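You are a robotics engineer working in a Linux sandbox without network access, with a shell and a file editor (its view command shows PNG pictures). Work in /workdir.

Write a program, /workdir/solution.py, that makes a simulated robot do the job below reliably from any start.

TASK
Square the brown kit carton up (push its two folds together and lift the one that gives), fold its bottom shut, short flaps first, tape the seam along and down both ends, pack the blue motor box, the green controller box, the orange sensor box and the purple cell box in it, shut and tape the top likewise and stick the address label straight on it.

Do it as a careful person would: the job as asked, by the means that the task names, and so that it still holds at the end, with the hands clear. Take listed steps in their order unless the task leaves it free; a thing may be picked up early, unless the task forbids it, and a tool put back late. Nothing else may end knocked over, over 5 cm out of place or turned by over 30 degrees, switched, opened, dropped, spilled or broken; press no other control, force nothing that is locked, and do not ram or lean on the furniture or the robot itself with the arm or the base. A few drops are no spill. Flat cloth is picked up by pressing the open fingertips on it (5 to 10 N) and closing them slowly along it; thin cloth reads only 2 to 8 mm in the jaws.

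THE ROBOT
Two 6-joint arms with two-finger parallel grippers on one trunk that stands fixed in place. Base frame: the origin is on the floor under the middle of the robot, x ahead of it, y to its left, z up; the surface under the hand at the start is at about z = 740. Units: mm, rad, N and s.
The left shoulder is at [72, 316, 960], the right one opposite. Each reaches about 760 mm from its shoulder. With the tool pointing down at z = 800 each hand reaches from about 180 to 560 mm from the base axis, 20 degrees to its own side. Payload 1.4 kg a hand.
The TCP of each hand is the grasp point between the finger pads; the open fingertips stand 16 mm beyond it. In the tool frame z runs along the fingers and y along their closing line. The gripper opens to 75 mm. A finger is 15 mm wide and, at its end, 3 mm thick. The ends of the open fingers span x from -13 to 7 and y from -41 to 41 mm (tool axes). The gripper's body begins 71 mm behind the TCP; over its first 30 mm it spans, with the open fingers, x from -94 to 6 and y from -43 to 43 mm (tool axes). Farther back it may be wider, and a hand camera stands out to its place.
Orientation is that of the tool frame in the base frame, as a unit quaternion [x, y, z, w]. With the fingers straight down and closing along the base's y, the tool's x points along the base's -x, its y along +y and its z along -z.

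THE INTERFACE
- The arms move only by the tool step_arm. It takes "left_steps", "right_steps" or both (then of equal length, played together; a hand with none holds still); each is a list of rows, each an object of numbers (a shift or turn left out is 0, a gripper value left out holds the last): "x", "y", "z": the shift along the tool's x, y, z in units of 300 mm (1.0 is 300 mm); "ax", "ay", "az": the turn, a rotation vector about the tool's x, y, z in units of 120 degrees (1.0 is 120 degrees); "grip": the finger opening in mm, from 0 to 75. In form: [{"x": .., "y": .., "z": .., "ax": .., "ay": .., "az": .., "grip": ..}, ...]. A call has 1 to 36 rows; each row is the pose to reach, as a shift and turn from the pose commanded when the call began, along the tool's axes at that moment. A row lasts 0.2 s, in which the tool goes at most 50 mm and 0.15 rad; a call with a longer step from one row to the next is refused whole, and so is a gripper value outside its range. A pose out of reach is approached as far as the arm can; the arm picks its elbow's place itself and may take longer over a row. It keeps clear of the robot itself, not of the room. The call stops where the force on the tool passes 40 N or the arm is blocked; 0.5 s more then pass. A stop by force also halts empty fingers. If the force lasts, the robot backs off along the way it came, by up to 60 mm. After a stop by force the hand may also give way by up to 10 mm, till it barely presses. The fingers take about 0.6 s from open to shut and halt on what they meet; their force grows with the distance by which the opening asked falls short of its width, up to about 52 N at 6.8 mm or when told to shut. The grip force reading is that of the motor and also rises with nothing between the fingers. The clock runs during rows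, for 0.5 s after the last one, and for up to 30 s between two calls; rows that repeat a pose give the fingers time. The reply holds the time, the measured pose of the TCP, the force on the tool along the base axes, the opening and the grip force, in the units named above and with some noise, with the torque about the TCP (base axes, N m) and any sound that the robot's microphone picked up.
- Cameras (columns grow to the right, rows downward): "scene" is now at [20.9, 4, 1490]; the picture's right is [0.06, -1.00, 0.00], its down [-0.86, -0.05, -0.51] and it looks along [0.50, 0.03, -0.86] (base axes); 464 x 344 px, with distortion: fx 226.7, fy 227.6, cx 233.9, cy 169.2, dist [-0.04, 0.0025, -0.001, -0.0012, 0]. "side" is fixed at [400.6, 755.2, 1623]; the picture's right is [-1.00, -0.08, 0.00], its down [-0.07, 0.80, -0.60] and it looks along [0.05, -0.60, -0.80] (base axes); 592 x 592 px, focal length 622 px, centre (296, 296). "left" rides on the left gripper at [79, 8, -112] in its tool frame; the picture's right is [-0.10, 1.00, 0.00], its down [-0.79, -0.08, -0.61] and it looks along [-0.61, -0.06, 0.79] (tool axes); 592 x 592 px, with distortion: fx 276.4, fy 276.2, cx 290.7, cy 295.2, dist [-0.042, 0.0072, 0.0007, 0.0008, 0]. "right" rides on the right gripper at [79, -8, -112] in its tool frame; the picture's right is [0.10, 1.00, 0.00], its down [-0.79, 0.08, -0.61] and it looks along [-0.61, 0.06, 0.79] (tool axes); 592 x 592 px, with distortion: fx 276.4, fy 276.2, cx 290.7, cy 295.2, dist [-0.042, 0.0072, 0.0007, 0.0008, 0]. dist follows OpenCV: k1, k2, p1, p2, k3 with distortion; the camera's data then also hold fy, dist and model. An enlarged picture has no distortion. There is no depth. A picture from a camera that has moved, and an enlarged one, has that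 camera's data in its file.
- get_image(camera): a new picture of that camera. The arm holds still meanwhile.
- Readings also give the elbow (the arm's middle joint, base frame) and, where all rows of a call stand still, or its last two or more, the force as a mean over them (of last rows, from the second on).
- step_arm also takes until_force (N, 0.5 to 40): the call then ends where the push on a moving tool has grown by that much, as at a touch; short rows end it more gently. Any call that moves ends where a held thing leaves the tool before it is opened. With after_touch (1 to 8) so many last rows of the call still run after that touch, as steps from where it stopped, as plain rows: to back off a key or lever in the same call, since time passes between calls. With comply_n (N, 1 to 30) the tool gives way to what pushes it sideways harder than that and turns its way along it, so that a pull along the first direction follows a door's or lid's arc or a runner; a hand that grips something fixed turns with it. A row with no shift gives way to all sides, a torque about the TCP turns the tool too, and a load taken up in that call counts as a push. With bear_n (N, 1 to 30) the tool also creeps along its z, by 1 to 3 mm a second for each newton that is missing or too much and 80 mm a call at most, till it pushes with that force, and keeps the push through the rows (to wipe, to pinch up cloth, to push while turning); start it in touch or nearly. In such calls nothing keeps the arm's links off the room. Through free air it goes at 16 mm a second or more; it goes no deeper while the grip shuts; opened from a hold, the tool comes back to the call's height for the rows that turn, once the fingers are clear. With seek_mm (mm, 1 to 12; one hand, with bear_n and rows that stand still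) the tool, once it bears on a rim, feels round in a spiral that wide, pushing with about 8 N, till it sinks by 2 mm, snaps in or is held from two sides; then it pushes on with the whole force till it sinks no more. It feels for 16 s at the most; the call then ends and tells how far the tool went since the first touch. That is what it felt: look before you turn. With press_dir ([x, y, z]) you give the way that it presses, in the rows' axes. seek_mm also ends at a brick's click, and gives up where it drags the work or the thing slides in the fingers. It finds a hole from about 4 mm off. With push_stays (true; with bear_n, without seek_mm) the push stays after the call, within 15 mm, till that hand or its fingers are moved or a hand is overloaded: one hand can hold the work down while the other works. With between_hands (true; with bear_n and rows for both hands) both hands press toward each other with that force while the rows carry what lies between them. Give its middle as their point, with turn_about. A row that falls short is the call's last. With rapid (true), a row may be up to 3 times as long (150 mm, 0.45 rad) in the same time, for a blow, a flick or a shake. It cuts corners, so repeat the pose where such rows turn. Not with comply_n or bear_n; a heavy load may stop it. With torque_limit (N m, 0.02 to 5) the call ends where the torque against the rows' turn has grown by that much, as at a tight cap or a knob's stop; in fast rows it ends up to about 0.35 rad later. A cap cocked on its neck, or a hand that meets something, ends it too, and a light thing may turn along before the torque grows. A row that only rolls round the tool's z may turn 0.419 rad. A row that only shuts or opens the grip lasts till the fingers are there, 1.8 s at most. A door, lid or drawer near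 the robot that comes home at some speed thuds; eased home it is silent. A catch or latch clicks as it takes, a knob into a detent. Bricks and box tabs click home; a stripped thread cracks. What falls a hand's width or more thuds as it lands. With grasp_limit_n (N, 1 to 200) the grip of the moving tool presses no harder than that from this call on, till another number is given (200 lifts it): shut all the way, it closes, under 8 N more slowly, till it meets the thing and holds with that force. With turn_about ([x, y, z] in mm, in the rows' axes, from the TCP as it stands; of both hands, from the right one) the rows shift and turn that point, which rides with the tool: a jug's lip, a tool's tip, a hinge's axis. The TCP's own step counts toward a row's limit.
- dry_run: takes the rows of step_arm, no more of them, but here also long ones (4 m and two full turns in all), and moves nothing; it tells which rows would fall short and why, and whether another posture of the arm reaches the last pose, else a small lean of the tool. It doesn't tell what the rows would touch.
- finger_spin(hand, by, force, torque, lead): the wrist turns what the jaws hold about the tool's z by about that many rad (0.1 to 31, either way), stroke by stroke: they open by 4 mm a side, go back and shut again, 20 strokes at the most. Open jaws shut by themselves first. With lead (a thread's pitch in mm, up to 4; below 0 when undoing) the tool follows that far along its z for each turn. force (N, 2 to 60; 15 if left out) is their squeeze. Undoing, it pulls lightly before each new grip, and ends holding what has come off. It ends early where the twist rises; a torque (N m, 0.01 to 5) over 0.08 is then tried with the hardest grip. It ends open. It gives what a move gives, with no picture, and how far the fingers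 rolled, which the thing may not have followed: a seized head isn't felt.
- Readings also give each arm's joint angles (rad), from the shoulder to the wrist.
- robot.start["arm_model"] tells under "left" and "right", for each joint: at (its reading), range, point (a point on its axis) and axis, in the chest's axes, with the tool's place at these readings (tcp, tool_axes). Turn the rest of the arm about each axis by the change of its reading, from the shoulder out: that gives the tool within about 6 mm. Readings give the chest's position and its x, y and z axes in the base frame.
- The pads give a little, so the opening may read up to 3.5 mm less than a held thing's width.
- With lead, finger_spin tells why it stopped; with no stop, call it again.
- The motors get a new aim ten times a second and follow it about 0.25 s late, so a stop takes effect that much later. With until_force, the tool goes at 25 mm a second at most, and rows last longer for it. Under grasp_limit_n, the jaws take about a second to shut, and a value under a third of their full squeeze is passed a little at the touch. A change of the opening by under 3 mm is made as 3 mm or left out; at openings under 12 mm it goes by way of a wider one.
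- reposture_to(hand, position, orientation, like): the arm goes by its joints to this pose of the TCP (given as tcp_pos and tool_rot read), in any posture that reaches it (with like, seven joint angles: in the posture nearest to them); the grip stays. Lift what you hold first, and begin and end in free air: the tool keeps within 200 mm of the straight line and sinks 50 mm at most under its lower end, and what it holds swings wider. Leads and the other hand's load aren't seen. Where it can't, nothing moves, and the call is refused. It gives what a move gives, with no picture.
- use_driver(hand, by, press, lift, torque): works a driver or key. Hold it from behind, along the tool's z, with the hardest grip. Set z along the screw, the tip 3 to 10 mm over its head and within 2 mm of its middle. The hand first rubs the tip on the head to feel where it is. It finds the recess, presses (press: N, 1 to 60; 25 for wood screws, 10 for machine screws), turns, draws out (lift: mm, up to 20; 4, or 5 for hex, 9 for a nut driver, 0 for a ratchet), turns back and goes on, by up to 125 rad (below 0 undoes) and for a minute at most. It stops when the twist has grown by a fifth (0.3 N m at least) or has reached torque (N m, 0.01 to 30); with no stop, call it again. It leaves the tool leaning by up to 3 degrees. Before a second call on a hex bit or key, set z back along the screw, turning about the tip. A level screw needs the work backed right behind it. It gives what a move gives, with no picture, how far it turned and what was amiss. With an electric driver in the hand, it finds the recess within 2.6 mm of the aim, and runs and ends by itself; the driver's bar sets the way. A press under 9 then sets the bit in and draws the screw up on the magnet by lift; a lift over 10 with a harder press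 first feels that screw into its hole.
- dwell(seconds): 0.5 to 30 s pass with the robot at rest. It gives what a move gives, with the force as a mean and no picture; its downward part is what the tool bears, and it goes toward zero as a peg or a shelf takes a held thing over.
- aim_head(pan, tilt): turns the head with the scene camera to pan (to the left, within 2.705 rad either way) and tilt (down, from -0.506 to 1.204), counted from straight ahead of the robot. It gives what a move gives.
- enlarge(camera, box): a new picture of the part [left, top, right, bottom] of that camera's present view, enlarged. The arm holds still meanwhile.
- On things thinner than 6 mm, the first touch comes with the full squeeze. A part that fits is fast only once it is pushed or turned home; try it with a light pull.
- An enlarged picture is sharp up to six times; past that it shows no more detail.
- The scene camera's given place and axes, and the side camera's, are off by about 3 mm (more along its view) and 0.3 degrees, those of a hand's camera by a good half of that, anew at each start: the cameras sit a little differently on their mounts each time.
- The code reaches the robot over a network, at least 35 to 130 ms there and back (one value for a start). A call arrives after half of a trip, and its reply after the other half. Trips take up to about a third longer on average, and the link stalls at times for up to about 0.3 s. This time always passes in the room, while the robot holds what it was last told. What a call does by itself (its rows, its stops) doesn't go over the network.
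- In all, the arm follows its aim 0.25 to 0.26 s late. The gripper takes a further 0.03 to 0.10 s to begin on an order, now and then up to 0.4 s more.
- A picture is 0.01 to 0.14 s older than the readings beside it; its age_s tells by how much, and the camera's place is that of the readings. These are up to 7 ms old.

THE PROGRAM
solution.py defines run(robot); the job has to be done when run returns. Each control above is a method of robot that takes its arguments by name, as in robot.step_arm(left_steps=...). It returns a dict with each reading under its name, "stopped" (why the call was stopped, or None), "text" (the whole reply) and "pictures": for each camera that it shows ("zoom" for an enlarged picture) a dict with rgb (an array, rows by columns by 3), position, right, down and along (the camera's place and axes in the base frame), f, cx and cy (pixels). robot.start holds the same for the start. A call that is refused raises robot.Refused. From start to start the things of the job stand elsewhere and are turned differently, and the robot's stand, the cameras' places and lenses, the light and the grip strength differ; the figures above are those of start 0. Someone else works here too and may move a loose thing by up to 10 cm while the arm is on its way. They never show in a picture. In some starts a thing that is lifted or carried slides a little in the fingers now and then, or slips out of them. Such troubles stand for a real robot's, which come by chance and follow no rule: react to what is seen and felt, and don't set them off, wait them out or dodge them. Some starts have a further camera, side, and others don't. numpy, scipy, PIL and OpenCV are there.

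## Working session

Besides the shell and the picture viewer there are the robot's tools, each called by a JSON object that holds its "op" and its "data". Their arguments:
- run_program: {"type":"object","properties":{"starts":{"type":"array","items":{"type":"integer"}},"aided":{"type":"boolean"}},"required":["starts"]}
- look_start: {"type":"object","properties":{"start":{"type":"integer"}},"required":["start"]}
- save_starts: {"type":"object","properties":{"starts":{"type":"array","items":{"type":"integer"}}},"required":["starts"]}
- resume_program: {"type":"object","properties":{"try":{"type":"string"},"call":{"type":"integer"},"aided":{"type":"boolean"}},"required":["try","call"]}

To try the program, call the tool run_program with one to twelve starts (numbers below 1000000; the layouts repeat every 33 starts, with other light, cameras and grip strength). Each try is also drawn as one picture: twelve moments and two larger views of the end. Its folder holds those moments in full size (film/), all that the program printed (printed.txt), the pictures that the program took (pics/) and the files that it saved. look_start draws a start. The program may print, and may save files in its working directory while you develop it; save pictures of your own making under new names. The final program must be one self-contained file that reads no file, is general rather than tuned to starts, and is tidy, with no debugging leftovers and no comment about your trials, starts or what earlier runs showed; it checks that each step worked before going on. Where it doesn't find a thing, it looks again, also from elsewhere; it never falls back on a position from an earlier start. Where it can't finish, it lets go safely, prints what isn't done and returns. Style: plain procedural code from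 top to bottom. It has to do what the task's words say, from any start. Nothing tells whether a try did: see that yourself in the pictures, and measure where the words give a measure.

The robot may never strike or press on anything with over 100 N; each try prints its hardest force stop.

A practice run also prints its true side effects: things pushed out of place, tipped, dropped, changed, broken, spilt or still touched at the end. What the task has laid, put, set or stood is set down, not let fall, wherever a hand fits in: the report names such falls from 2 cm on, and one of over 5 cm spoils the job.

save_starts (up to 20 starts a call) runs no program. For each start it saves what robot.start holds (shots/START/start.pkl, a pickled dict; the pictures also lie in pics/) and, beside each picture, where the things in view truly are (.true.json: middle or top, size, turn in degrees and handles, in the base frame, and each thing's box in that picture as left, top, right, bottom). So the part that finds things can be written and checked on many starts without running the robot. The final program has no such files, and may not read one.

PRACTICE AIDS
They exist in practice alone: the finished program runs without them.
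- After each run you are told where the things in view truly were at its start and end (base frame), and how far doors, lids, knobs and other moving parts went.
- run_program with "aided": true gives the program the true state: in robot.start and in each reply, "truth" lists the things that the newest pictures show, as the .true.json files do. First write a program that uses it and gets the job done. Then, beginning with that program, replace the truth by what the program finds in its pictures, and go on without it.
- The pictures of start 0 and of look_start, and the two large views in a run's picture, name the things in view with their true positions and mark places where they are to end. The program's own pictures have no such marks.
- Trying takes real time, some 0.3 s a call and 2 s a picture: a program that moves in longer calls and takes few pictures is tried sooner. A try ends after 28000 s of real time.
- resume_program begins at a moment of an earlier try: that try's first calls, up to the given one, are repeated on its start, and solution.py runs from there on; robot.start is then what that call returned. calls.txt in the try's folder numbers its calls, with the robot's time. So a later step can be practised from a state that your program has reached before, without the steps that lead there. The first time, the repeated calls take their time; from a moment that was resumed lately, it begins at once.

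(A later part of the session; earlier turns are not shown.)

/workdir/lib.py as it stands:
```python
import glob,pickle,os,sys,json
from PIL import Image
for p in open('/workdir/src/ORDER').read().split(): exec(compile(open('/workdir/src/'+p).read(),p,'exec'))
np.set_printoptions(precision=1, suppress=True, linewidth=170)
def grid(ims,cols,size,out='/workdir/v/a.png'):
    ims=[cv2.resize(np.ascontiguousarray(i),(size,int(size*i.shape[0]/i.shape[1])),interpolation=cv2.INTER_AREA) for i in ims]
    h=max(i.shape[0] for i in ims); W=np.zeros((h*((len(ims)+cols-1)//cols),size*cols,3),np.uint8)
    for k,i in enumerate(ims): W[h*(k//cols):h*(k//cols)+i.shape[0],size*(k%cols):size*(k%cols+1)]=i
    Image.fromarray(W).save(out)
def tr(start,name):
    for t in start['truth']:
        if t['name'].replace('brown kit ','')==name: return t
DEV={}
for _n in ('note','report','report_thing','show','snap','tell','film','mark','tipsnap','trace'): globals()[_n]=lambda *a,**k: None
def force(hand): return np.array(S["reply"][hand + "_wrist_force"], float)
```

View /workdir/runs/108_start352/film.png

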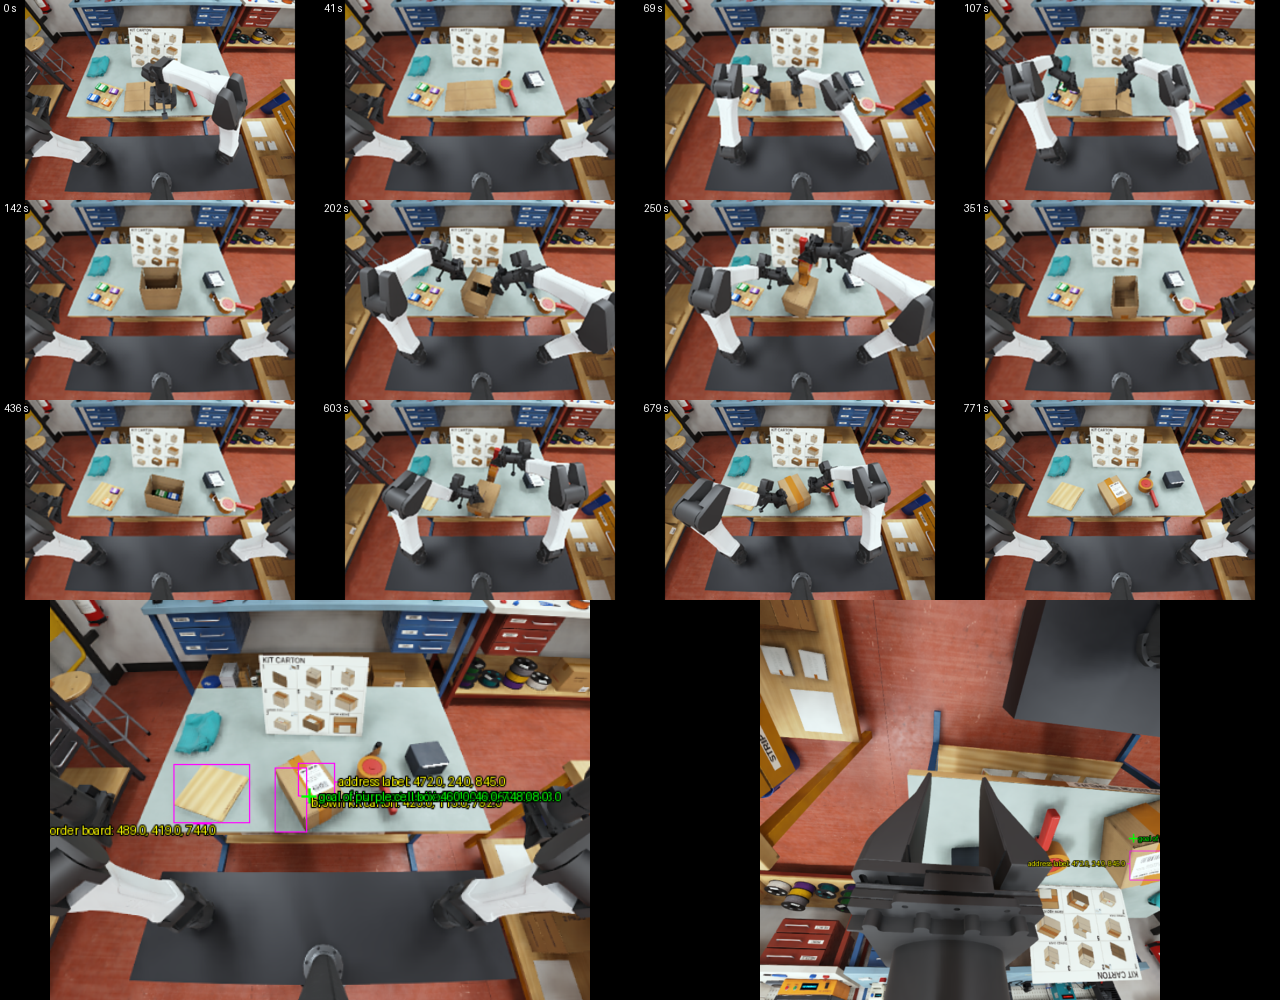

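```bash
cd /workdir && (timeout 500 python3 dry_all.py 3 20 2>&1 | tail -8 | cut -c1-200); python3 final.py && cp final_solution.py solution.py && rm -rf src_bak7 && cp -r src src_bak7 && grep -n -E "print\(|DEV|truth|open\(|pickle" solution.py | cut -c1-170
```

```text
   pinch (15, 25) 25.0
   slide till [430.   0. -22.  90.] [420.  20.  32.  90.] 25.0
   tips upright [430.   0. -22.  90.] [420.  20.  32.  90.] {'left': (np.float64(25.0), (0, 0, -40)), 'right': (np.float64(25.0), (0, 0, -40))}
   lags {'left': array([ 0.,  0., -0.]), 'right': array([-0.,  0.,  0.])}
   lags {'left': array([ 0.,  0., -0.]), 'right': array([-0.,  0.,  0.])}
   lags {'left': array([ 0.,  0., -0.]), 'right': array([-0.,  0.,  0.])}
   done
   sim 547 s, calls 287, real 29
undefined set()
unused {None, '_', 'run'}
twice set() lines 2276 widest 171
2254:            print(f"The {hand} hand stays where it is: {trouble}.")
2274:            print(f"I have to stop: {trouble}. Not done: {'; '.join(words for words, _ in STEPS[k:])}.")
2276:    print("The carton is packed, taped and labelled.")
```

{"op": "run_program", "data": {"starts": [354,355,356,357,358,359,360,361,362,363,364,365], "aided": false}}

```text
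start 354: the program ran to its end; ended at 768 s after 455 calls; force stops 0; side effects: none; picture: runs/109_start354/film.png
truly, at the start (base frame, mm): brown kit carton middle [530.0, 134.0, 742.0], turned -87.0 degrees; blue motor box middle [413.0, 434.0, 762.0], turned 23.0 degrees; brown kit carton inside top [485.0, 132.0, 818.0], turned -87.0 degrees; green controller box middle [508.0, 465.0, 759.0], turned 16.0 degrees; orange sensor box middle [450.0, 332.0, 760.0], turned 14.0 degrees; purple cell box middle [544.0, 364.0, 759.0], turned 25.0 degrees; address label middle [581.0, -399.0, 815.0], turned -102.0 degrees; brown kit carton back bottom flap middle [448.0, -20.0, 751.0], turned to 0.0 degrees (shut 90.0, open 0.0); brown kit carton right bottom flap middle [453.0, -55.0, 744.0], turned to -0.0 degrees (shut 90.0, open 0.0); brown kit carton front bottom flap middle [441.0, 130.0, 742.0], turned to 0.0 degrees (shut 90.0, open 0.0); order board middle [480.0, 396.0, 744.0], turned 20.0 degrees; brown kit carton left bottom flap middle [443.0, 165.0, 748.0], turned to 0.0 degrees (shut 90.0, open 0.0); brown kit carton back wall middle [537.0, -16.0, 751.0], turned to 178.0 degrees (shut 90.0, open 0.0); brown kit carton right wall middle [538.0, -51.0, 744.0], turned to 2.0 degrees (shut 90.0, open 0.0); brown kit carton left wall middle [528.0, 169.0, 748.0], turned to 2.0 degrees (shut 90.0, open 0.0); brown kit carton back top flap middle [625.0, -11.0, 751.0], turned to 0.0 degrees (shut 90.0, open 0.0)
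truly, at the end (base frame, mm): brown kit carton middle [372.0, 83.0, 792.0], turned 29.0 degrees; blue motor box middle [433.0, 80.0, 761.0], turned 121.0 degrees; brown kit carton inside top [409.0, 16.0, 748.0], turned 29.0 degrees; green controller box middle [357.0, 35.0, 758.0], turned -61.0 degrees; orange sensor box middle [458.0, 22.0, 759.0], turned -61.0 degrees; purple cell box middle [398.0, -13.0, 757.0], turned -63.0 degrees; address label middle [425.0, -5.0, 845.0], turned -62.0 degrees; order board middle [480.0, 396.0, 744.0], turned 20.0 degrees
truly, parts that move: brown kit carton back bottom flap turns from 90 (shut) to 0 (open) degrees: 0 at the start, -1.5 to 90.4 on the way, 90 at the end; brown kit carton right bottom flap turns from 90 (shut) to 0 (open) degrees: -0 at the start, -0 to 155 on the way, 89.7 at the end; brown kit carton front bottom flap turns from 90 (shut) to 0 (open) degrees: 0 at the start, -1.5 to 90.5 on the way, 90 at the end; brown kit carton left bottom flap turns from 90 (shut) to 0 (open) degrees: 0 at the start, 0 to 154.9 on the way, 89.7 at the end; brown kit carton back wall turns from 90 (shut) to 0 (open) degrees: 178 at the start, 45 to 178 on the way, 92.6 at the end; brown kit carton right wall turns from 90 (shut) to 0 (open) degrees: 2 at the start, 2 to 135 on the way, 87.5 at the end; brown kit carton left wall turns from 90 (shut) to 0 (open) degrees: 2 at the start, 2 to 135 on the way, 87.4 at the end; brown kit carton back top flap turns from 90 (shut) to 0 (open) degrees: 0 at the start, -0.6 to 90.4 on the way, 90.3 at the end
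The carton is packed, taped and labelled.

start 355: the program ran to its end; ended at 764 s after 449 calls; force stops 0; side effects: none; picture: runs/109_start355/film.png
truly, at the start (base frame, mm): brown kit carton middle [423.0, 50.0, 742.0], turned -84.0 degrees; blue motor box middle [376.0, 460.0, 762.0], turned -21.0 degrees; brown kit carton inside top [379.0, 45.0, 818.0], turned -84.0 degrees; green controller box middle [467.0, 417.0, 759.0], turned -28.0 degrees; orange sensor box middle [333.0, 361.0, 760.0], turned -30.0 degrees; purple cell box middle [424.0, 319.0, 759.0], turned -19.0 degrees; address label middle [501.0, -439.0, 815.0], turned -94.0 degrees; brown kit carton back bottom flap middle [351.0, -108.0, 751.0], turned to 0.0 degrees (shut 90.0, open 0.0); brown kit carton right bottom flap middle [359.0, -143.0, 744.0], turned to -0.0 degrees (shut 90.0, open 0.0); brown kit carton front bottom flap middle [335.0, 41.0, 742.0], turned to 0.0 degrees (shut 90.0, open 0.0); brown kit carton left bottom flap middle [334.0, 76.0, 748.0], turned to 0.0 degrees (shut 90.0, open 0.0); brown kit carton back wall middle [440.0, -98.0, 751.0], turned to 178.0 degrees (shut 90.0, open 0.0); order board middle [399.0, 387.0, 744.0], turned -24.0 degrees; brown kit carton right wall middle [444.0, -134.0, 744.0], turned to 2.0 degrees (shut 90.0, open 0.0); brown kit carton left wall middle [419.0, 85.0, 748.0], turned to 2.0 degrees (shut 90.0, open 0.0); brown kit carton left top flap middle [503.0, 95.0, 748.0], turned to 0.0 degrees (shut 90.0, open 0.0)
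truly, at the end (base frame, mm): brown kit carton middle [378.0, 79.0, 792.0], turned 28.0 degrees; blue motor box middle [444.0, 82.0, 761.0], turned 119.0 degrees; brown kit carton inside top [414.0, 11.0, 748.0], turned 28.0 degrees; green controller box middle [361.0, 37.0, 758.0], turned 117.0 degrees; orange sensor box middle [468.0, 16.0, 759.0], turned -63.0 degrees; purple cell box middle [403.0, -21.0, 757.0], turned -61.0 degrees; address label middle [422.0, -15.0, 845.0], turned -62.0 degrees; order board middle [399.0, 387.0, 744.0], turned -24.0 degrees; red tape gun middle [429.0, -291.0, 769.0], turned -1.0 degrees; label feeder middle [527.0, -441.0, 777.0], turned -94.0 degrees
truly, parts that move: brown kit carton back bottom flap turns from 90 (shut) to 0 (open) degrees: 0 at the start, 0 to 90.4 on the way, 90 at the end; brown kit carton right bottom flap turns from 90 (shut) to 0 (open) degrees: -0 at the start, -0 to 156.9 on the way, 89.7 at the end; brown kit carton front bottom flap turns from 90 (shut) to 0 (open) degrees: 0 at the start, -0.2 to 90.6 on the way, 90 at the end; brown kit carton left bottom flap turns from 90 (shut) to 0 (open) degrees: 0 at the start, 0 to 158.5 on the way, 89.7 at the end; brown kit carton back wall turns from 90 (shut) to 0 (open) degrees: 178 at the start, 46.7 to 178 on the way, 92.6 at the end; brown kit carton right wall turns from 90 (shut) to 0 (open) degrees: 2 at the start, 2 to 133.3 on the way, 87.4 at the end; brown kit carton left wall turns from 90 (shut) to 0 (open) degrees: 2 at the start, 2 to 133.3 on the way, 87.4 at the end; brown kit carton left top flap turns from 90 (shut) to 0 (open) degrees: 0 at the start, 0 to 156 on the way, 94.4 at the end
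The carton is packed, taped and labelled.

start 356: the program ran to its end; ended at 765 s after 454 calls; force stops 0; side effects: none; picture: runs/109_start356/film.png
truly, at the start (base frame, mm): brown kit carton middle [408.0, 129.0, 742.0], turned -77.0 degrees; blue motor box middle [463.0, 430.0, 762.0], turned -140.0 degrees; brown kit carton inside top [365.0, 119.0, 818.0], turned -77.0 degrees; green controller box middle [381.0, 373.0, 759.0], turned -147.0 degrees; orange sensor box middle [398.0, 517.0, 760.0], turned -149.0 degrees; purple cell box middle [317.0, 459.0, 759.0], turned -138.0 degrees; address label middle [443.0, -456.0, 815.0], turned -96.0 degrees; brown kit carton back bottom flap middle [356.0, -37.0, 751.0], turned to 0.0 degrees (shut 90.0, open 0.0); brown kit carton front bottom flap middle [322.0, 109.0, 742.0], turned to 0.1 degrees (shut 90.0, open 0.0); brown kit carton left bottom flap middle [317.0, 144.0, 748.0], turned to 0.0 degrees (shut 90.0, open 0.0); brown kit carton back wall middle [443.0, -16.0, 751.0], turned to 178.0 degrees (shut 90.0, open 0.0); brown kit carton left wall middle [400.0, 164.0, 748.0], turned to 2.0 degrees (shut 90.0, open 0.0); brown kit carton back top flap middle [529.0, 4.0, 751.0], turned to -0.2 degrees (shut 90.0, open 0.0); brown kit carton front top flap middle [495.0, 150.0, 742.0], turned to 0.0 degrees (shut 90.0, open 0.0); brown kit carton left top flap middle [483.0, 183.0, 748.0], turned to 0.0 degrees (shut 90.0, open 0.0); order board middle [388.0, 447.0, 744.0], turned -143.0 degrees
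truly, at the end (base frame, mm): brown kit carton middle [383.0, 84.0, 792.0], turned 27.0 degrees; blue motor box middle [450.0, 83.0, 761.0], turned 118.0 degrees; brown kit carton inside top [418.0, 16.0, 748.0], turned 27.0 degrees; green controller box middle [370.0, 42.0, 758.0], turned 117.0 degrees; orange sensor box middle [472.0, 22.0, 759.0], turned 117.0 degrees; purple cell box middle [409.0, -13.0, 757.0], turned 117.0 degrees; address label middle [438.0, -2.0, 845.0], turned -64.0 degrees; order board middle [388.0, 447.0, 744.0], turned -143.0 degrees; label feeder middle [469.0, -459.0, 777.0], turned -96.0 degrees
truly, parts that move: brown kit carton back bottom flap turns from 90 (shut) to 0 (open) degrees: 0 at the start, -0.1 to 90.5 on the way, 90 at the end; brown kit carton front bottom flap turns from 90 (shut) to 0 (open) degrees: 0.1 at the start, -0.3 to 90.4 on the way, 90 at the end; brown kit carton left bottom flap turns from 90 (shut) to 0 (open) degrees: 0 at the start, 0 to 153.4 on the way, 89.7 at the end; brown kit carton back wall turns from 90 (shut) to 0 (open) degrees: 178 at the start, 45 to 178 on the way, 92.5 at the end; brown kit carton left wall turns from 90 (shut) to 0 (open) degrees: 2 at the start, 2 to 135 on the way, 87.5 at the end; brown kit carton back top flap turns from 90 (shut) to 0 (open) degrees: -0.2 at the start, -0.9 to 90.4 on the way, 90.3 at the end; brown kit carton front top flap turns from 90 (shut) to 0 (open) degrees: 0 at the start, 0 to 90.4 on the way, 90.3 at the end; brown kit carton left top flap turns from 90 (shut) to 0 (open) degrees: 0 at the start, 0 to 153.5 on the way, 92.8 at the end
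The carton is packed, taped and labelled.

start 357: the program ran to its end; ended at 725 s after 426 calls; force stops 0; side effects: none; picture: runs/109_start357/film.png
truly, at the start (base frame, mm): brown kit carton middle [317.0, 89.0, 742.0], turned -95.0 degrees; blue motor box middle [249.0, 300.0, 762.0], turned 85.0 degrees; brown kit carton inside top [273.0, 93.0, 818.0], turned -95.0 degrees; green controller box middle [266.0, 398.0, 759.0], turned 78.0 degrees; orange sensor box middle [356.0, 284.0, 760.0], turned 76.0 degrees; purple cell box middle [372.0, 383.0, 759.0], turned 87.0 degrees; brown kit carton back wall middle [306.0, -60.0, 751.0], turned to 178.0 degrees (shut 90.0, open 0.0); brown kit carton back bottom flap middle [217.0, -53.0, 751.0], turned to 0.0 degrees (shut 90.0, open 0.0); brown kit carton front bottom flap middle [229.0, 96.0, 742.0], turned to 0.0 degrees (shut 90.0, open 0.0); brown kit carton left wall middle [320.0, 124.0, 748.0], turned to 2.0 degrees (shut 90.0, open 0.0); brown kit carton left bottom flap middle [236.0, 131.0, 748.0], turned to 0.0 degrees (shut 90.0, open 0.0); brown kit carton back top flap middle [394.0, -67.0, 751.0], turned to 0.0 degrees (shut 90.0, open 0.0); brown kit carton front top flap middle [406.0, 82.0, 742.0], turned to 0.0 degrees (shut 90.0, open 0.0); brown kit carton left top flap middle [405.0, 118.0, 748.0], turned to 0.0 degrees (shut 90.0, open 0.0); order board middle [314.0, 341.0, 744.0], turned 82.0 degrees; red tape gun middle [393.0, -247.0, 769.0], turned 0.0 degrees
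truly, at the end (base frame, mm): brown kit carton middle [367.0, 82.0, 792.0], turned 29.0 degrees; blue motor box middle [432.0, 85.0, 761.0], turned -60.0 degrees; green controller box middle [351.0, 33.0, 758.0], turned -55.0 degrees; orange sensor box middle [459.0, 25.0, 759.0], turned -61.0 degrees; purple cell box middle [396.0, -14.0, 757.0], turned -61.0 degrees; address label middle [420.0, -10.0, 845.0], turned -62.0 degrees; label feeder middle [383.0, -401.0, 777.0], turned -103.0 degrees; order board middle [314.0, 341.0, 744.0], turned 82.0 degrees; red tape gun middle [391.0, -246.0, 769.0], turned 0.0 degrees
truly, parts that move: brown kit carton back wall turns from 90 (shut) to 0 (open) degrees: 178 at the start, 45 to 178 on the way, 92.6 at the end; brown kit carton back bottom flap turns from 90 (shut) to 0 (open) degrees: 0 at the start, 0 to 90.5 on the way, 90 at the end; brown kit carton front bottom flap turns from 90 (shut) to 0 (open) degrees: 0 at the start, 0 to 90.6 on the way, 90 at the end; brown kit carton left wall turns from 90 (shut) to 0 (open) degrees: 2 at the start, 2 to 135 on the way, 87.4 at the end; brown kit carton left bottom flap turns from 90 (shut) to 0 (open) degrees: 0 at the start, 0 to 155.7 on the way, 89.7 at the end; brown kit carton back top flap turns from 90 (shut) to 0 (open) degrees: 0 at the start, -1.6 to 90.4 on the way, 90.3 at the end; brown kit carton front top flap turns from 90 (shut) to 0 (open) degrees: 0 at the start, 0 to 90.4 on the way, 90.3 at the end; brown kit carton left top flap turns from 90 (shut) to 0 (open) degrees: 0 at the start, 0 to 153.3 on the way, 92.6 at the end
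The carton is packed, taped and labelled.

start 358: the program ran to its end; ended at 755 s after 444 calls; force stops 0; side effects: none; picture: runs/109_start358/film.png
truly, at the start (base frame, mm): brown kit carton middle [467.0, -42.0, 742.0], turned -108.0 degrees; blue motor box middle [411.0, 397.0, 762.0], turned -24.0 degrees; brown kit carton inside top [424.0, -29.0, 818.0], turned -108.0 degrees; green controller box middle [499.0, 349.0, 759.0], turned -31.0 degrees; orange sensor box middle [363.0, 301.0, 760.0], turned -33.0 degrees; purple cell box middle [451.0, 254.0, 759.0], turned -22.0 degrees; address label middle [531.0, -556.0, 815.0], turned -94.0 degrees; brown kit carton back bottom flap middle [337.0, -158.0, 751.0], turned to 0.0 degrees (shut 90.0, open 0.0); brown kit carton right bottom flap middle [330.0, -193.0, 744.0], turned to -0.0 degrees (shut 90.0, open 0.0); brown kit carton back wall middle [421.0, -185.0, 751.0], turned to 178.0 degrees (shut 90.0, open 0.0); brown kit carton left bottom flap middle [396.0, 17.0, 748.0], turned to 0.0 degrees (shut 90.0, open 0.0); brown kit carton front bottom flap middle [382.0, -15.0, 742.0], turned to 0.0 degrees (shut 90.0, open 0.0); order board middle [430.0, 323.0, 744.0], turned -27.0 degrees; brown kit carton right wall middle [411.0, -219.0, 744.0], turned to 2.0 degrees (shut 90.0, open 0.0); brown kit carton left wall middle [477.0, -9.0, 748.0], turned to 2.0 degrees (shut 90.0, open 0.0); brown kit carton back top flap middle [506.0, -212.0, 751.0], turned to 0.0 degrees (shut 90.0, open 0.0)
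truly, at the end (base frame, mm): brown kit carton middle [371.0, 80.0, 792.0], turned 28.0 degrees; blue motor box middle [436.0, 82.0, 761.0], turned 120.0 degrees; brown kit carton inside top [407.0, 12.0, 748.0], turned 28.0 degrees; green controller box middle [350.0, 33.0, 758.0], turned 117.0 degrees; orange sensor box middle [457.0, 18.0, 759.0], turned 118.0 degrees; purple cell box middle [394.0, -21.0, 758.0], turned -62.0 degrees; address label middle [416.0, -15.0, 845.0], turned -63.0 degrees; order board middle [430.0, 323.0, 744.0], turned -27.0 degrees; red tape gun middle [482.0, -419.0, 769.0], turned 0.0 degrees; label feeder middle [557.0, -557.0, 777.0], turned -94.0 degrees
truly, parts that move: brown kit carton back bottom flap turns from 90 (shut) to 0 (open) degrees: 0 at the start, 0 to 90.5 on the way, 90 at the end; brown kit carton right bottom flap turns from 90 (shut) to 0 (open) degrees: -0 at the start, -0 to 159 on the way, 89.7 at the end; brown kit carton back wall turns from 90 (shut) to 0 (open) degrees: 178 at the start, 45 to 178 on the way, 92.6 at the end; brown kit carton left bottom flap turns from 90 (shut) to 0 (open) degrees: 0 at the start, 0 to 158.6 on the way, 89.7 at the end; brown kit carton front bottom flap turns from 90 (shut) to 0 (open) degrees: 0 at the start, -0.5 to 90.6 on the way, 90 at the end; brown kit carton right wall turns from 90 (shut) to 0 (open) degrees: 2 at the start, 2 to 135 on the way, 87.4 at the end; brown kit carton left wall turns from 90 (shut) to 0 (open) degrees: 2 at the start, 2 to 135 on the way, 87.4 at the end; brown kit carton back top flap turns from 90 (shut) to 0 (open) degrees: 0 at the start, -1.4 to 90.4 on the way, 90.3 at the end
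The carton is packed, taped and labelled.

start 359: the program ran to its end; ended at 706 s after 415 calls; force stops 0; side effects: none; picture: runs/109_start359/film.png
truly, at the start (base frame, mm): brown kit carton middle [476.0, 46.0, 742.0], turned -80.0 degrees; blue motor box middle [387.0, 388.0, 762.0], turned 89.0 degrees; brown kit carton inside top [432.0, 38.0, 818.0], turned -80.0 degrees; green controller box middle [397.0, 487.0, 759.0], turned 82.0 degrees; orange sensor box middle [494.0, 380.0, 760.0], turned 80.0 degrees; purple cell box middle [504.0, 479.0, 759.0], turned 91.0 degrees; address label middle [540.0, -463.0, 815.0], turned -76.0 degrees; brown kit carton front bottom flap middle [388.0, 30.0, 742.0], turned to 0.0 degrees (shut 90.0, open 0.0); brown kit carton left bottom flap middle [386.0, 65.0, 748.0], turned to 0.0 degrees (shut 90.0, open 0.0); brown kit carton back bottom flap middle [415.0, -118.0, 751.0], turned to 0.0 degrees (shut 90.0, open 0.0); order board middle [448.0, 433.0, 744.0], turned 86.0 degrees; brown kit carton left wall middle [469.0, 80.0, 748.0], turned to 2.0 degrees (shut 90.0, open 0.0); brown kit carton back wall middle [503.0, -102.0, 751.0], turned to 178.0 degrees (shut 90.0, open 0.0); brown kit carton left top flap middle [553.0, 96.0, 748.0], turned to 0.0 degrees (shut 90.0, open 0.0); brown kit carton front top flap middle [563.0, 62.0, 742.0], turned to 0.0 degrees (shut 90.0, open 0.0); brown kit carton back top flap middle [590.0, -86.0, 751.0], turned to 0.0 degrees (shut 90.0, open 0.0)
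truly, at the end (base frame, mm): brown kit carton middle [391.0, 93.0, 792.0], turned 25.0 degrees; blue motor box middle [457.0, 90.0, 761.0], turned -66.0 degrees; brown kit carton inside top [423.0, 23.0, 748.0], turned 25.0 degrees; green controller box middle [370.0, 49.0, 758.0], turned -65.0 degrees; orange sensor box middle [479.0, 27.0, 759.0], turned -66.0 degrees; purple cell box middle [410.0, -6.0, 757.0], turned -64.0 degrees; address label middle [434.0, -2.0, 845.0], turned -66.0 degrees; order board middle [448.0, 433.0, 744.0], turned 86.0 degrees; label feeder middle [565.0, -457.0, 777.0], turned -76.0 degrees
truly, parts that move: brown kit carton front bottom flap turns from 90 (shut) to 0 (open) degrees: 0 at the start, -0.1 to 90.4 on the way, 90 at the end; brown kit carton left bottom flap turns from 90 (shut) to 0 (open) degrees: 0 at the start, 0 to 155.3 on the way, 89.7 at the end; brown kit carton back bottom flap turns from 90 (shut) to 0 (open) degrees: 0 at the start, 0 to 90.4 on the way, 90 at the end; brown kit carton left wall turns from 90 (shut) to 0 (open) degrees: 2 at the start, 2 to 135 on the way, 87.4 at the end; brown kit carton back wall turns from 90 (shut) to 0 (open) degrees: 178 at the start, 45 to 178 on the way, 92.6 at the end; brown kit carton left top flap turns from 90 (shut) to 0 (open) degrees: 0 at the start, 0 to 158.2 on the way, 95.8 at the end; brown kit carton front top flap turns from 90 (shut) to 0 (open) degrees: 0 at the start, 0 to 90.5 on the way, 90.3 at the end; brown kit carton back top flap turns from 90 (shut) to 0 (open) degrees: 0 at the start, -0.2 to 90.4 on the way, 90.3 at the end
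The carton is packed, taped and labelled.

start 360: the program ran to its end; ended at 717 s after 435 calls; force stops 0; side effects: none; picture: runs/109_start360/film.png
truly, at the start (base frame, mm): brown kit carton middle [429.0, 34.0, 742.0], turned -90.0 degrees; blue motor box middle [401.0, 428.0, 762.0], turned -66.0 degrees; brown kit carton inside top [385.0, 34.0, 818.0], turned -90.0 degrees; green controller box middle [433.0, 334.0, 759.0], turned -73.0 degrees; orange sensor box middle [300.0, 390.0, 760.0], turned -75.0 degrees; purple cell box middle [333.0, 296.0, 759.0], turned -64.0 degrees; address label middle [479.0, -450.0, 815.0], turned -90.0 degrees; red tape gun middle [426.0, -295.0, 769.0], turned 0.0 degrees; order board middle [364.0, 361.0, 744.0], turned -69.0 degrees; label feeder middle [505.0, -450.0, 777.0], turned -90.0 degrees; brown kit carton left bottom flap middle [344.0, 69.0, 748.0], turned to 0.0 degrees (shut 90.0, open 0.0); brown kit carton left wall middle [429.0, 69.0, 748.0], turned to 2.0 degrees (shut 90.0, open 0.0); brown kit carton right bottom flap middle [344.0, -151.0, 744.0], turned to -0.0 degrees (shut 90.0, open 0.0); brown kit carton front bottom flap middle [340.0, 34.0, 742.0], turned to 0.0 degrees (shut 90.0, open 0.0); brown kit carton right wall middle [429.0, -151.0, 744.0], turned to 2.0 degrees (shut 90.0, open 0.0); brown kit carton back bottom flap middle [340.0, -116.0, 751.0], turned to 0.0 degrees (shut 90.0, open 0.0)
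truly, at the end (base frame, mm): brown kit carton middle [378.0, 83.0, 792.0], turned 27.0 degrees; blue motor box middle [448.0, 80.0, 761.0], turned 118.0 degrees; brown kit carton inside top [413.0, 15.0, 748.0], turned 27.0 degrees; green controller box middle [363.0, 39.0, 758.0], turned 115.0 degrees; orange sensor box middle [467.0, 19.0, 759.0], turned 117.0 degrees; purple cell box middle [402.0, -16.0, 757.0], turned 117.0 degrees; address label middle [429.0, -6.0, 845.0], turned -64.0 degrees; order board middle [364.0, 361.0, 744.0], turned -69.0 degrees; label feeder middle [505.0, -450.0, 777.0], turned -90.0 degrees; red tape gun middle [426.0, -295.0, 769.0], turned 0.0 degrees
truly, parts that move: brown kit carton left bottom flap turns from 90 (shut) to 0 (open) degrees: 0 at the start, 0 to 154.7 on the way, 89.7 at the end; brown kit carton left wall turns from 90 (shut) to 0 (open) degrees: 2 at the start, 2 to 135 on the way, 87.5 at the end; brown kit carton right bottom flap turns from 90 (shut) to 0 (open) degrees: -0 at the start, -0 to 153.9 on the way, 89.7 at the end; brown kit carton front bottom flap turns from 90 (shut) to 0 (open) degrees: 0 at the start, -0.2 to 90.5 on the way, 90 at the end; brown kit carton right wall turns from 90 (shut) to 0 (open) degrees: 2 at the start, 2 to 91 on the way, 87.5 at the end; brown kit carton back bottom flap turns from 90 (shut) to 0 (open) degrees: 0 at the start, 0 to 90.4 on the way, 90 at the end; brown kit carton back wall turns from 90 (shut) to 0 (open) degrees: 178 at the start, 45 to 178 on the way, 92.5 at the end; brown kit carton back top flap turns from 90 (shut) to 0 (open) degrees: 0 at the start, -1.9 to 90.4 on the way, 90.3 at the end
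The carton is packed, taped and labelled.

start 361: the program ran to its end; ended at 758 s after 431 calls; force stops 0; side effects: none; picture: runs/109_start361/film.png
truly, at the start (base frame, mm): brown kit carton middle [479.0, 84.0, 742.0], turned -90.0 degrees; blue motor box middle [546.0, 269.0, 762.0], turned 179.0 degrees; brown kit carton inside top [435.0, 84.0, 818.0], turned -90.0 degrees; green controller box middle [446.0, 279.0, 759.0], turned 172.0 degrees; orange sensor box middle [553.0, 376.0, 760.0], turned 170.0 degrees; purple cell box middle [454.0, 385.0, 759.0], turned -179.0 degrees; address label middle [529.0, -400.0, 815.0], turned -90.0 degrees; brown kit carton back bottom flap middle [390.0, -66.0, 751.0], turned to 0.0 degrees (shut 90.0, open 0.0); brown kit carton front bottom flap middle [390.0, 84.0, 742.0], turned to 0.0 degrees (shut 90.0, open 0.0); brown kit carton left bottom flap middle [394.0, 119.0, 748.0], turned to 0.0 degrees (shut 90.0, open 0.0); brown kit carton back wall middle [479.0, -66.0, 751.0], turned to 178.0 degrees (shut 90.0, open 0.0); brown kit carton left wall middle [479.0, 119.0, 748.0], turned to 2.0 degrees (shut 90.0, open 0.0); red tape gun middle [476.0, -245.0, 769.0], turned 0.0 degrees; brown kit carton back top flap middle [568.0, -66.0, 751.0], turned to 0.0 degrees (shut 90.0, open 0.0); brown kit carton front top flap middle [568.0, 84.0, 742.0], turned to 0.0 degrees (shut 90.0, open 0.0); brown kit carton left top flap middle [564.0, 119.0, 748.0], turned to 0.0 degrees (shut 90.0, open 0.0)
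truly, at the end (base frame, mm): brown kit carton middle [389.0, 89.0, 792.0], turned 23.0 degrees; blue motor box middle [455.0, 84.0, 761.0], turned 114.0 degrees; brown kit carton inside top [418.0, 18.0, 748.0], turned 23.0 degrees; green controller box middle [367.0, 46.0, 758.0], turned -68.0 degrees; orange sensor box middle [474.0, 21.0, 759.0], turned 112.0 degrees; purple cell box middle [406.0, -11.0, 757.0], turned 114.0 degrees; address label middle [431.0, -6.0, 845.0], turned -68.0 degrees; order board middle [500.0, 330.0, 744.0], turned 176.0 degrees; label feeder middle [555.0, -400.0, 777.0], turned -90.0 degrees
truly, parts that move: brown kit carton back bottom flap turns from 90 (shut) to 0 (open) degrees: 0 at the start, 0 to 90.5 on the way, 90 at the end; brown kit carton front bottom flap turns from 90 (shut) to 0 (open) degrees: 0 at the start, -0.7 to 90.6 on the way, 90 at the end; brown kit carton left bottom flap turns from 90 (shut) to 0 (open) degrees: 0 at the start, 0 to 157.2 on the way, 89.7 at the end; brown kit carton back wall turns from 90 (shut) to 0 (open) degrees: 178 at the start, 45 to 178 on the way, 92.6 at the end; brown kit carton left wall turns from 90 (shut) to 0 (open) degrees: 2 at the start, 2 to 135 on the way, 87.4 at the end; brown kit carton back top flap turns from 90 (shut) to 0 (open) degrees: 0 at the start, -0.6 to 90.4 on the way, 90.3 at the end; brown kit carton front top flap turns from 90 (shut) to 0 (open) degrees: 0 at the start, 0 to 90.4 on the way, 90.1 at the end; brown kit carton left top flap turns from 90 (shut) to 0 (open) degrees: 0 at the start, 0 to 156.2 on the way, 94.5 at the end
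The carton is packed, taped and labelled.

start 362: the program ran to its end; ended at 730 s after 436 calls; force stops 0; side effects: none; picture: runs/109_start362/film.png
truly, at the start (base frame, mm): brown kit carton middle [369.0, 97.0, 742.0], turned -94.0 degrees; blue motor box middle [259.0, 347.0, 762.0], turned 85.0 degrees; brown kit carton inside top [325.0, 100.0, 819.0], turned -94.0 degrees; green controller box middle [277.0, 445.0, 759.0], turned 78.0 degrees; orange sensor box middle [366.0, 331.0, 760.0], turned 76.0 degrees; purple cell box middle [383.0, 430.0, 759.0], turned 87.0 degrees; address label middle [364.0, -448.0, 815.0], turned -97.0 degrees; label feeder middle [390.0, -451.0, 777.0], turned -97.0 degrees; order board middle [324.0, 388.0, 744.0], turned 82.0 degrees; red tape gun middle [362.0, -226.0, 769.0], turned -7.0 degrees; brown kit carton left bottom flap middle [287.0, 138.0, 748.0], turned to 0.0 degrees (shut 90.0, open 0.0); brown kit carton left wall middle [372.0, 132.0, 748.0], turned to 2.0 degrees (shut 90.0, open 0.0); brown kit carton front bottom flap middle [281.0, 103.0, 742.0], turned to -0.0 degrees (shut 90.0, open 0.0); brown kit carton left top flap middle [456.0, 126.0, 748.0], turned to 0.0 degrees (shut 90.0, open 0.0); brown kit carton right wall middle [357.0, -88.0, 744.0], turned to 2.0 degrees (shut 90.0, open 0.0); brown kit carton right bottom flap middle [272.0, -82.0, 744.0], turned to -0.0 degrees (shut 90.0, open 0.0)
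truly, at the end (base frame, mm): brown kit carton middle [347.0, 73.0, 792.0], turned 36.0 degrees; blue motor box middle [410.0, 84.0, 761.0], turned -53.0 degrees; brown kit carton inside top [392.0, 11.0, 748.0], turned 36.0 degrees; green controller box middle [336.0, 27.0, 758.0], turned -55.0 degrees; orange sensor box middle [441.0, 24.0, 759.0], turned -53.0 degrees; purple cell box middle [384.0, -21.0, 757.0], turned -54.0 degrees; address label middle [407.0, -5.0, 845.0], turned -54.0 degrees; label feeder middle [389.0, -451.0, 777.0], turned -97.0 degrees; order board middle [324.0, 388.0, 744.0], turned 82.0 degrees; red tape gun middle [362.0, -224.0, 769.0], turned -5.0 degrees
truly, parts that move: brown kit carton left bottom flap turns from 90 (shut) to 0 (open) degrees: 0 at the start, 0 to 156.1 on the way, 89.7 at the end; brown kit carton left wall turns from 90 (shut) to 0 (open) degrees: 2 at the start, 2 to 135 on the way, 87.6 at the end; brown kit carton front bottom flap turns from 90 (shut) to 0 (open) degrees: -0 at the start, -0.8 to 90.5 on the way, 90 at the end; brown kit carton left top flap turns from 90 (shut) to 0 (open) degrees: 0 at the start, 0 to 160.9 on the way, 97.5 at the end; brown kit carton right wall turns from 90 (shut) to 0 (open) degrees: 2 at the start, 2 to 92.7 on the way, 87.6 at the end; brown kit carton right bottom flap turns from 90 (shut) to 0 (open) degrees: -0 at the start, -0 to 158.7 on the way, 89.7 at the end; brown kit carton front top flap turns from 90 (shut) to 0 (open) degrees: -0 at the start, -0 to 90.5 on the way, 90.3 at the end; brown kit carton back top flap turns from 90 (shut) to 0 (open) degrees: 0 at the start, -1.1 to 90.5 on the way, 90.3 at the end
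The carton is packed, taped and labelled.

start 363: the program ran to its end; ended at 722 s after 424 calls; force stops 0; side effects: none; picture: runs/109_start363/film.png
truly, at the start (base frame, mm): brown kit carton middle [423.0, 109.0, 742.0], turned -75.0 degrees; blue motor box middle [461.0, 458.0, 762.0], turned -86.0 degrees; brown kit carton inside top [380.0, 98.0, 818.0], turned -75.0 degrees; green controller box middle [460.0, 358.0, 759.0], turned -93.0 degrees; orange sensor box middle [353.0, 456.0, 760.0], turned -95.0 degrees; purple cell box middle [353.0, 356.0, 759.0], turned -84.0 degrees; address label middle [563.0, -391.0, 815.0], turned -100.0 degrees; order board middle [404.0, 407.0, 744.0], turned -89.0 degrees; red tape gun middle [482.0, -240.0, 769.0], turned -2.0 degrees; brown kit carton left wall middle [414.0, 143.0, 748.0], turned to 2.0 degrees (shut 90.0, open 0.0); brown kit carton left bottom flap middle [332.0, 121.0, 748.0], turned to 0.0 degrees (shut 90.0, open 0.0); brown kit carton left top flap middle [496.0, 164.0, 748.0], turned to 0.0 degrees (shut 90.0, open 0.0); label feeder middle [589.0, -395.0, 777.0], turned -100.0 degrees; brown kit carton front bottom flap middle [337.0, 86.0, 742.0], turned to 0.0 degrees (shut 90.0, open 0.0); brown kit carton front top flap middle [509.0, 131.0, 742.0], turned to 0.0 degrees (shut 90.0, open 0.0); brown kit carton right bottom flap middle [388.0, -92.0, 744.0], turned to -0.0 degrees (shut 90.0, open 0.0)
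truly, at the end (base frame, mm): brown kit carton middle [406.0, 94.0, 792.0], turned 27.0 degrees; blue motor box middle [474.0, 93.0, 761.0], turned 118.0 degrees; brown kit carton inside top [441.0, 26.0, 748.0], turned 27.0 degrees; green controller box middle [393.0, 51.0, 758.0], turned 117.0 degrees; orange sensor box middle [492.0, 35.0, 759.0], turned 119.0 degrees; purple cell box middle [429.0, -3.0, 757.0], turned 117.0 degrees; address label middle [452.0, 3.0, 845.0], turned -63.0 degrees; order board middle [404.0, 407.0, 744.0], turned -89.0 degrees
truly, parts that move: brown kit carton left wall turns from 90 (shut) to 0 (open) degrees: 2 at the start, 2 to 135 on the way, 87.5 at the end; brown kit carton left bottom flap turns from 90 (shut) to 0 (open) degrees: 0 at the start, 0 to 157.9 on the way, 89.7 at the end; brown kit carton left top flap turns from 90 (shut) to 0 (open) degrees: 0 at the start, 0 to 158.9 on the way, 96.2 at the end; brown kit carton front bottom flap turns from 90 (shut) to 0 (open) degrees: 0 at the start, -0.6 to 90.6 on the way, 90 at the end; brown kit carton front top flap turns from 90 (shut) to 0 (open) degrees: 0 at the start, -0.1 to 90.5 on the way, 90.2 at the end; brown kit carton right bottom flap turns from 90 (shut) to 0 (open) degrees: -0 at the start, -0 to 160.1 on the way, 89.7 at the end; brown kit carton right wall turns from 90 (shut) to 0 (open) degrees: 2 at the start, 2 to 92.5 on the way, 87.5 at the end; brown kit carton back wall turns from 90 (shut) to 0 (open) degrees: 178 at the start, 45 to 178 on the way, 92.5 at the end
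The carton is packed, taped and labelled.

start 364: the program ran to its end; ended at 750 s after 438 calls; force stops 0; side effects: none; picture: runs/109_start364/film.png
truly, at the start (base frame, mm): brown kit carton middle [475.0, 76.0, 742.0], turned -90.0 degrees; blue motor box middle [459.0, 272.0, 762.0], turned 161.0 degrees; brown kit carton inside top [430.0, 76.0, 818.0], turned -90.0 degrees; green controller box middle [367.0, 312.0, 759.0], turned 154.0 degrees; orange sensor box middle [499.0, 372.0, 760.0], turned 152.0 degrees; purple cell box middle [407.0, 411.0, 759.0], turned 163.0 degrees; address label middle [529.0, -417.0, 815.0], turned -76.0 degrees; order board middle [434.0, 344.0, 744.0], turned 158.0 degrees; brown kit carton back bottom flap middle [385.0, -74.0, 751.0], turned to 0.0 degrees (shut 90.0, open 0.0); brown kit carton front bottom flap middle [386.0, 76.0, 742.0], turned to 0.0 degrees (shut 90.0, open 0.0); brown kit carton left bottom flap middle [390.0, 111.0, 748.0], turned to 0.0 degrees (shut 90.0, open 0.0); brown kit carton back wall middle [474.0, -74.0, 751.0], turned to 178.0 degrees (shut 90.0, open 0.0); brown kit carton left wall middle [475.0, 111.0, 748.0], turned to 2.0 degrees (shut 90.0, open 0.0); brown kit carton left top flap middle [560.0, 111.0, 748.0], turned to 0.0 degrees (shut 90.0, open 0.0); brown kit carton back top flap middle [563.0, -74.0, 751.0], turned to 0.0 degrees (shut 90.0, open 0.0); brown kit carton front top flap middle [563.0, 76.0, 742.0], turned to 0.0 degrees (shut 90.0, open 0.0)
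truly, at the end (base frame, mm): brown kit carton middle [459.0, -49.0, 792.0], turned -153.0 degrees; blue motor box middle [397.0, -48.0, 761.0], turned 117.0 degrees; brown kit carton inside top [424.0, 19.0, 748.0], turned -153.0 degrees; green controller box middle [477.0, -3.0, 758.0], turned 117.0 degrees; orange sensor box middle [371.0, 13.0, 759.0], turned 117.0 degrees; purple cell box middle [437.0, 50.0, 757.0], turned 117.0 degrees; address label middle [433.0, -7.0, 845.0], turned -64.0 degrees; order board middle [434.0, 344.0, 744.0], turned 158.0 degrees; label feeder middle [554.0, -411.0, 777.0], turned -76.0 degrees
truly, parts that move: brown kit carton back bottom flap turns from 90 (shut) to 0 (open) degrees: 0 at the start, 0 to 90.5 on the way, 90 at the end; brown kit carton front bottom flap turns from 90 (shut) to 0 (open) degrees: 0 at the start, -0.5 to 90.6 on the way, 90 at the end; brown kit carton left bottom flap turns from 90 (shut) to 0 (open) degrees: 0 at the start, 0 to 157.3 on the way, 89.7 at the end; brown kit carton back wall turns from 90 (shut) to 0 (open) degrees: 178 at the start, 45 to 178 on the way, 92.6 at the end; brown kit carton left wall turns from 90 (shut) to 0 (open) degrees: 2 at the start, 2 to 135 on the way, 87.4 at the end; brown kit carton left top flap turns from 90 (shut) to 0 (open) degrees: 0 at the start, 0 to 155 on the way, 93.7 at the end; brown kit carton back top flap turns from 90 (shut) to 0 (open) degrees: 0 at the start, -1.3 to 90.3 on the way, 90.3 at the end; brown kit carton front top flap turns from 90 (shut) to 0 (open) degrees: 0 at the start, -0.7 to 90.4 on the way, 90.4 at the end
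The carton is packed, taped and labelled.

start 365: the program ran to its end; ended at 761 s after 454 calls; force stops 0; side effects: none; picture: runs/109_start365/film.png
truly, at the start (base frame, mm): brown kit carton middle [495.0, 36.0, 742.0], turned -98.0 degrees; blue motor box middle [603.0, 323.0, 762.0], turned -88.0 degrees; brown kit carton inside top [450.0, 42.0, 818.0], turned -98.0 degrees; green controller box middle [599.0, 223.0, 759.0], turned -95.0 degrees; orange sensor box middle [495.0, 324.0, 760.0], turned -97.0 degrees; purple cell box middle [492.0, 224.0, 759.0], turned -86.0 degrees; address label middle [497.0, -458.0, 815.0], turned -84.0 degrees; brown kit carton back bottom flap middle [385.0, -100.0, 751.0], turned to 0.0 degrees (shut 90.0, open 0.0); brown kit carton right bottom flap middle [384.0, -136.0, 744.0], turned to -0.0 degrees (shut 90.0, open 0.0); brown kit carton front bottom flap middle [407.0, 48.0, 742.0], turned to 0.0 degrees (shut 90.0, open 0.0); brown kit carton back wall middle [473.0, -113.0, 751.0], turned to 178.0 degrees (shut 90.0, open 0.0); brown kit carton left bottom flap middle [415.0, 82.0, 748.0], turned to 0.0 degrees (shut 90.0, open 0.0); brown kit carton right wall middle [468.0, -148.0, 744.0], turned to 2.0 degrees (shut 90.0, open 0.0); brown kit carton left wall middle [499.0, 70.0, 748.0], turned to 2.0 degrees (shut 90.0, open 0.0); brown kit carton back top flap middle [561.0, -125.0, 751.0], turned to 0.0 degrees (shut 90.0, open 0.0); red tape gun middle [475.0, -296.0, 769.0], turned -1.0 degrees
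truly, at the end (base frame, mm): brown kit carton middle [355.0, 75.0, 792.0], turned 31.0 degrees; blue motor box middle [358.0, 44.0, 760.0], turned 118.0 degrees; brown kit carton inside top [394.0, 9.0, 748.0], turned 31.0 degrees; green controller box middle [377.0, -17.0, 758.0], turned 119.0 degrees; orange sensor box middle [421.0, 81.0, 759.0], turned 117.0 degrees; purple cell box middle [451.0, 20.0, 758.0], turned 119.0 degrees; address label middle [405.0, -15.0, 845.0], turned -60.0 degrees; label feeder middle [523.0, -456.0, 777.0], turned -84.0 degrees; red tape gun middle [471.0, -294.0, 769.0], turned 1.0 degrees
truly, parts that move: brown kit carton back bottom flap turns from 90 (shut) to 0 (open) degrees: 0 at the start, 0 to 90.5 on the way, 90 at the end; brown kit carton right bottom flap turns from 90 (shut) to 0 (open) degrees: -0 at the start, -0 to 159.5 on the way, 89.7 at the end; brown kit carton front bottom flap turns from 90 (shut) to 0 (open) degrees: 0 at the start, -0.4 to 90.5 on the way, 90 at the end; brown kit carton back wall turns from 90 (shut) to 0 (open) degrees: 178 at the start, 45 to 178 on the way, 92.6 at the end; brown kit carton left bottom flap turns from 90 (shut) to 0 (open) degrees: 0 at the start, 0 to 155.5 on the way, 89.7 at the end; brown kit carton right wall turns from 90 (shut) to 0 (open) degrees: 2 at the start, 2 to 135 on the way, 87.4 at the end; brown kit carton left wall turns from 90 (shut) to 0 (open) degrees: 2 at the start, 2 to 135 on the way, 87.4 at the end; brown kit carton back top flap turns from 90 (shut) to 0 (open) degrees: 0 at the start, -1.2 to 90.5 on the way, 90.4 at the end
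The carton is packed, taped and labelled.
```

```bash
cd /workdir && cp solution.py solution_run109.py && cat t4.py && cat ends.py && (timeout 550 python3 t4.py 109 2>&1 | tail -30 | cut -c1-160); cp v/a.png v/seams109.png
```

```text
"""t4.py RUN...: finds the picture after each taping among a try's own pictures, and fits the carton to it."""
from lib import *
def load(f):
    p=json.load(open(f.replace('.png','.json'))); p['rgb']=np.float32(np.array(Image.open(f).convert('RGB')))
    for k in ('position','right','down','along'): p[k]=np.array(p[k],float)
    p['C']=camera_pose(p); p['hidden']=np.zeros(p['rgb'].shape[:2],bool); return p
def taped(d):
    fs=sorted(glob.glob(d+'/pics/*.png'),key=lambda f:int(os.path.basename(f).split('_')[0]))
    S['gain']={'scene':np.ones(3)}; balance('scene',[load([f for f in fs if f.endswith('scene.png')][1])])
    S['edge']=200; S['things']={'board':[],'easel':[]}
    run=0; k=0; out=[]
    for f in fs:
        if f.endswith('right.png'): run+=1; continue
        if not f.endswith('zoom.png'): continue
        p=load(f)
        if abs(p['position'][0]-20)>60: continue
        if run>=6 and int(os.path.basename(f).split('_')[0])>120:
            p['rgb']=np.float32(p['rgb']*S['gain']['scene'])
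            left=any(g.endswith('left.png') and 100<int(os.path.basename(g).split('_')[0])<int(os.path.basename(f).split('_')[0]) for g in fs)
            st='upright' if left else 'bottom up'
            fl={**folded(WALLS,-1,90),**(folded(WALLS,1,90) if left else {})}
            x,share=match_carton(p,st,fl,vec(430,0,-22,88),False)
            if share<0.7: x,share=match_carton(p,st,fl,vec(430,0,-22,88),True)
            p={k:v for k,v in p.items() if k not in('brown','light')}; p['rgb']=np.clip(p['rgb'],0,255).astype(np.uint8)
            out.append((d[5:8]+'_'+d[-3:]+('t' if left else 'b'),p,st,x,f))
        run=0
    return out
def unwrap(pic,stance,x):
    o,u,w=mouth(stance,x)
    s=np.arange(-HALF[0]-8,HALF[0]+75,1.0); c=np.arange(-45,46,1.0)
    P=o+2*Z-np.minimum(s,HALF[0])[:,None,None]*u-np.maximum(s-HALF[0],0)[:,None,None]*Z-c[None,:,None]*w
    return sample(pic['rgb'],project(pic,pic['C'],P))
def show(out,f='v/a.png',cols=18):
    ims=[]
    for n,pic,st,x,_ in out:
        im=unwrap(pic,st,x).copy(); cv2.putText(im,n,(4,150),0,0.45,(0,0,255),1); ims.append(im)
    grid(ims,cols,91,f)
if __name__=='__main__':
    allout=[]
    for r in sys.argv[1:]:
        f=f'taped_{r}.pkl'
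        if not os.path.exists(f): pickle.dump(sum((taped(d) for d in sorted(glob.glob(f'runs/{r}_start*'))),[]),open(f,'wb'))
        allout+=pickle.load(open(f,'rb'))
    print(len(allout)); show(allout)
"""ends.py RUN: last close-ups of each try."""
import sys,glob
from lib import *
ims=[]
for d in sorted(glob.glob(f'runs/{sys.argv[1]}_start*')):
    p=sorted(glob.glob(d+'/pics/*zoom.png'),key=lambda f:int(os.path.basename(f).split('_')[0]))[-1]
    im=np.array(Image.open(p).convert('RGB')); cv2.putText(im,d.split('start')[1],(5,25),0,0.9,(255,0,0),2); ims.append(im)
grid(ims,4,400)
24
```

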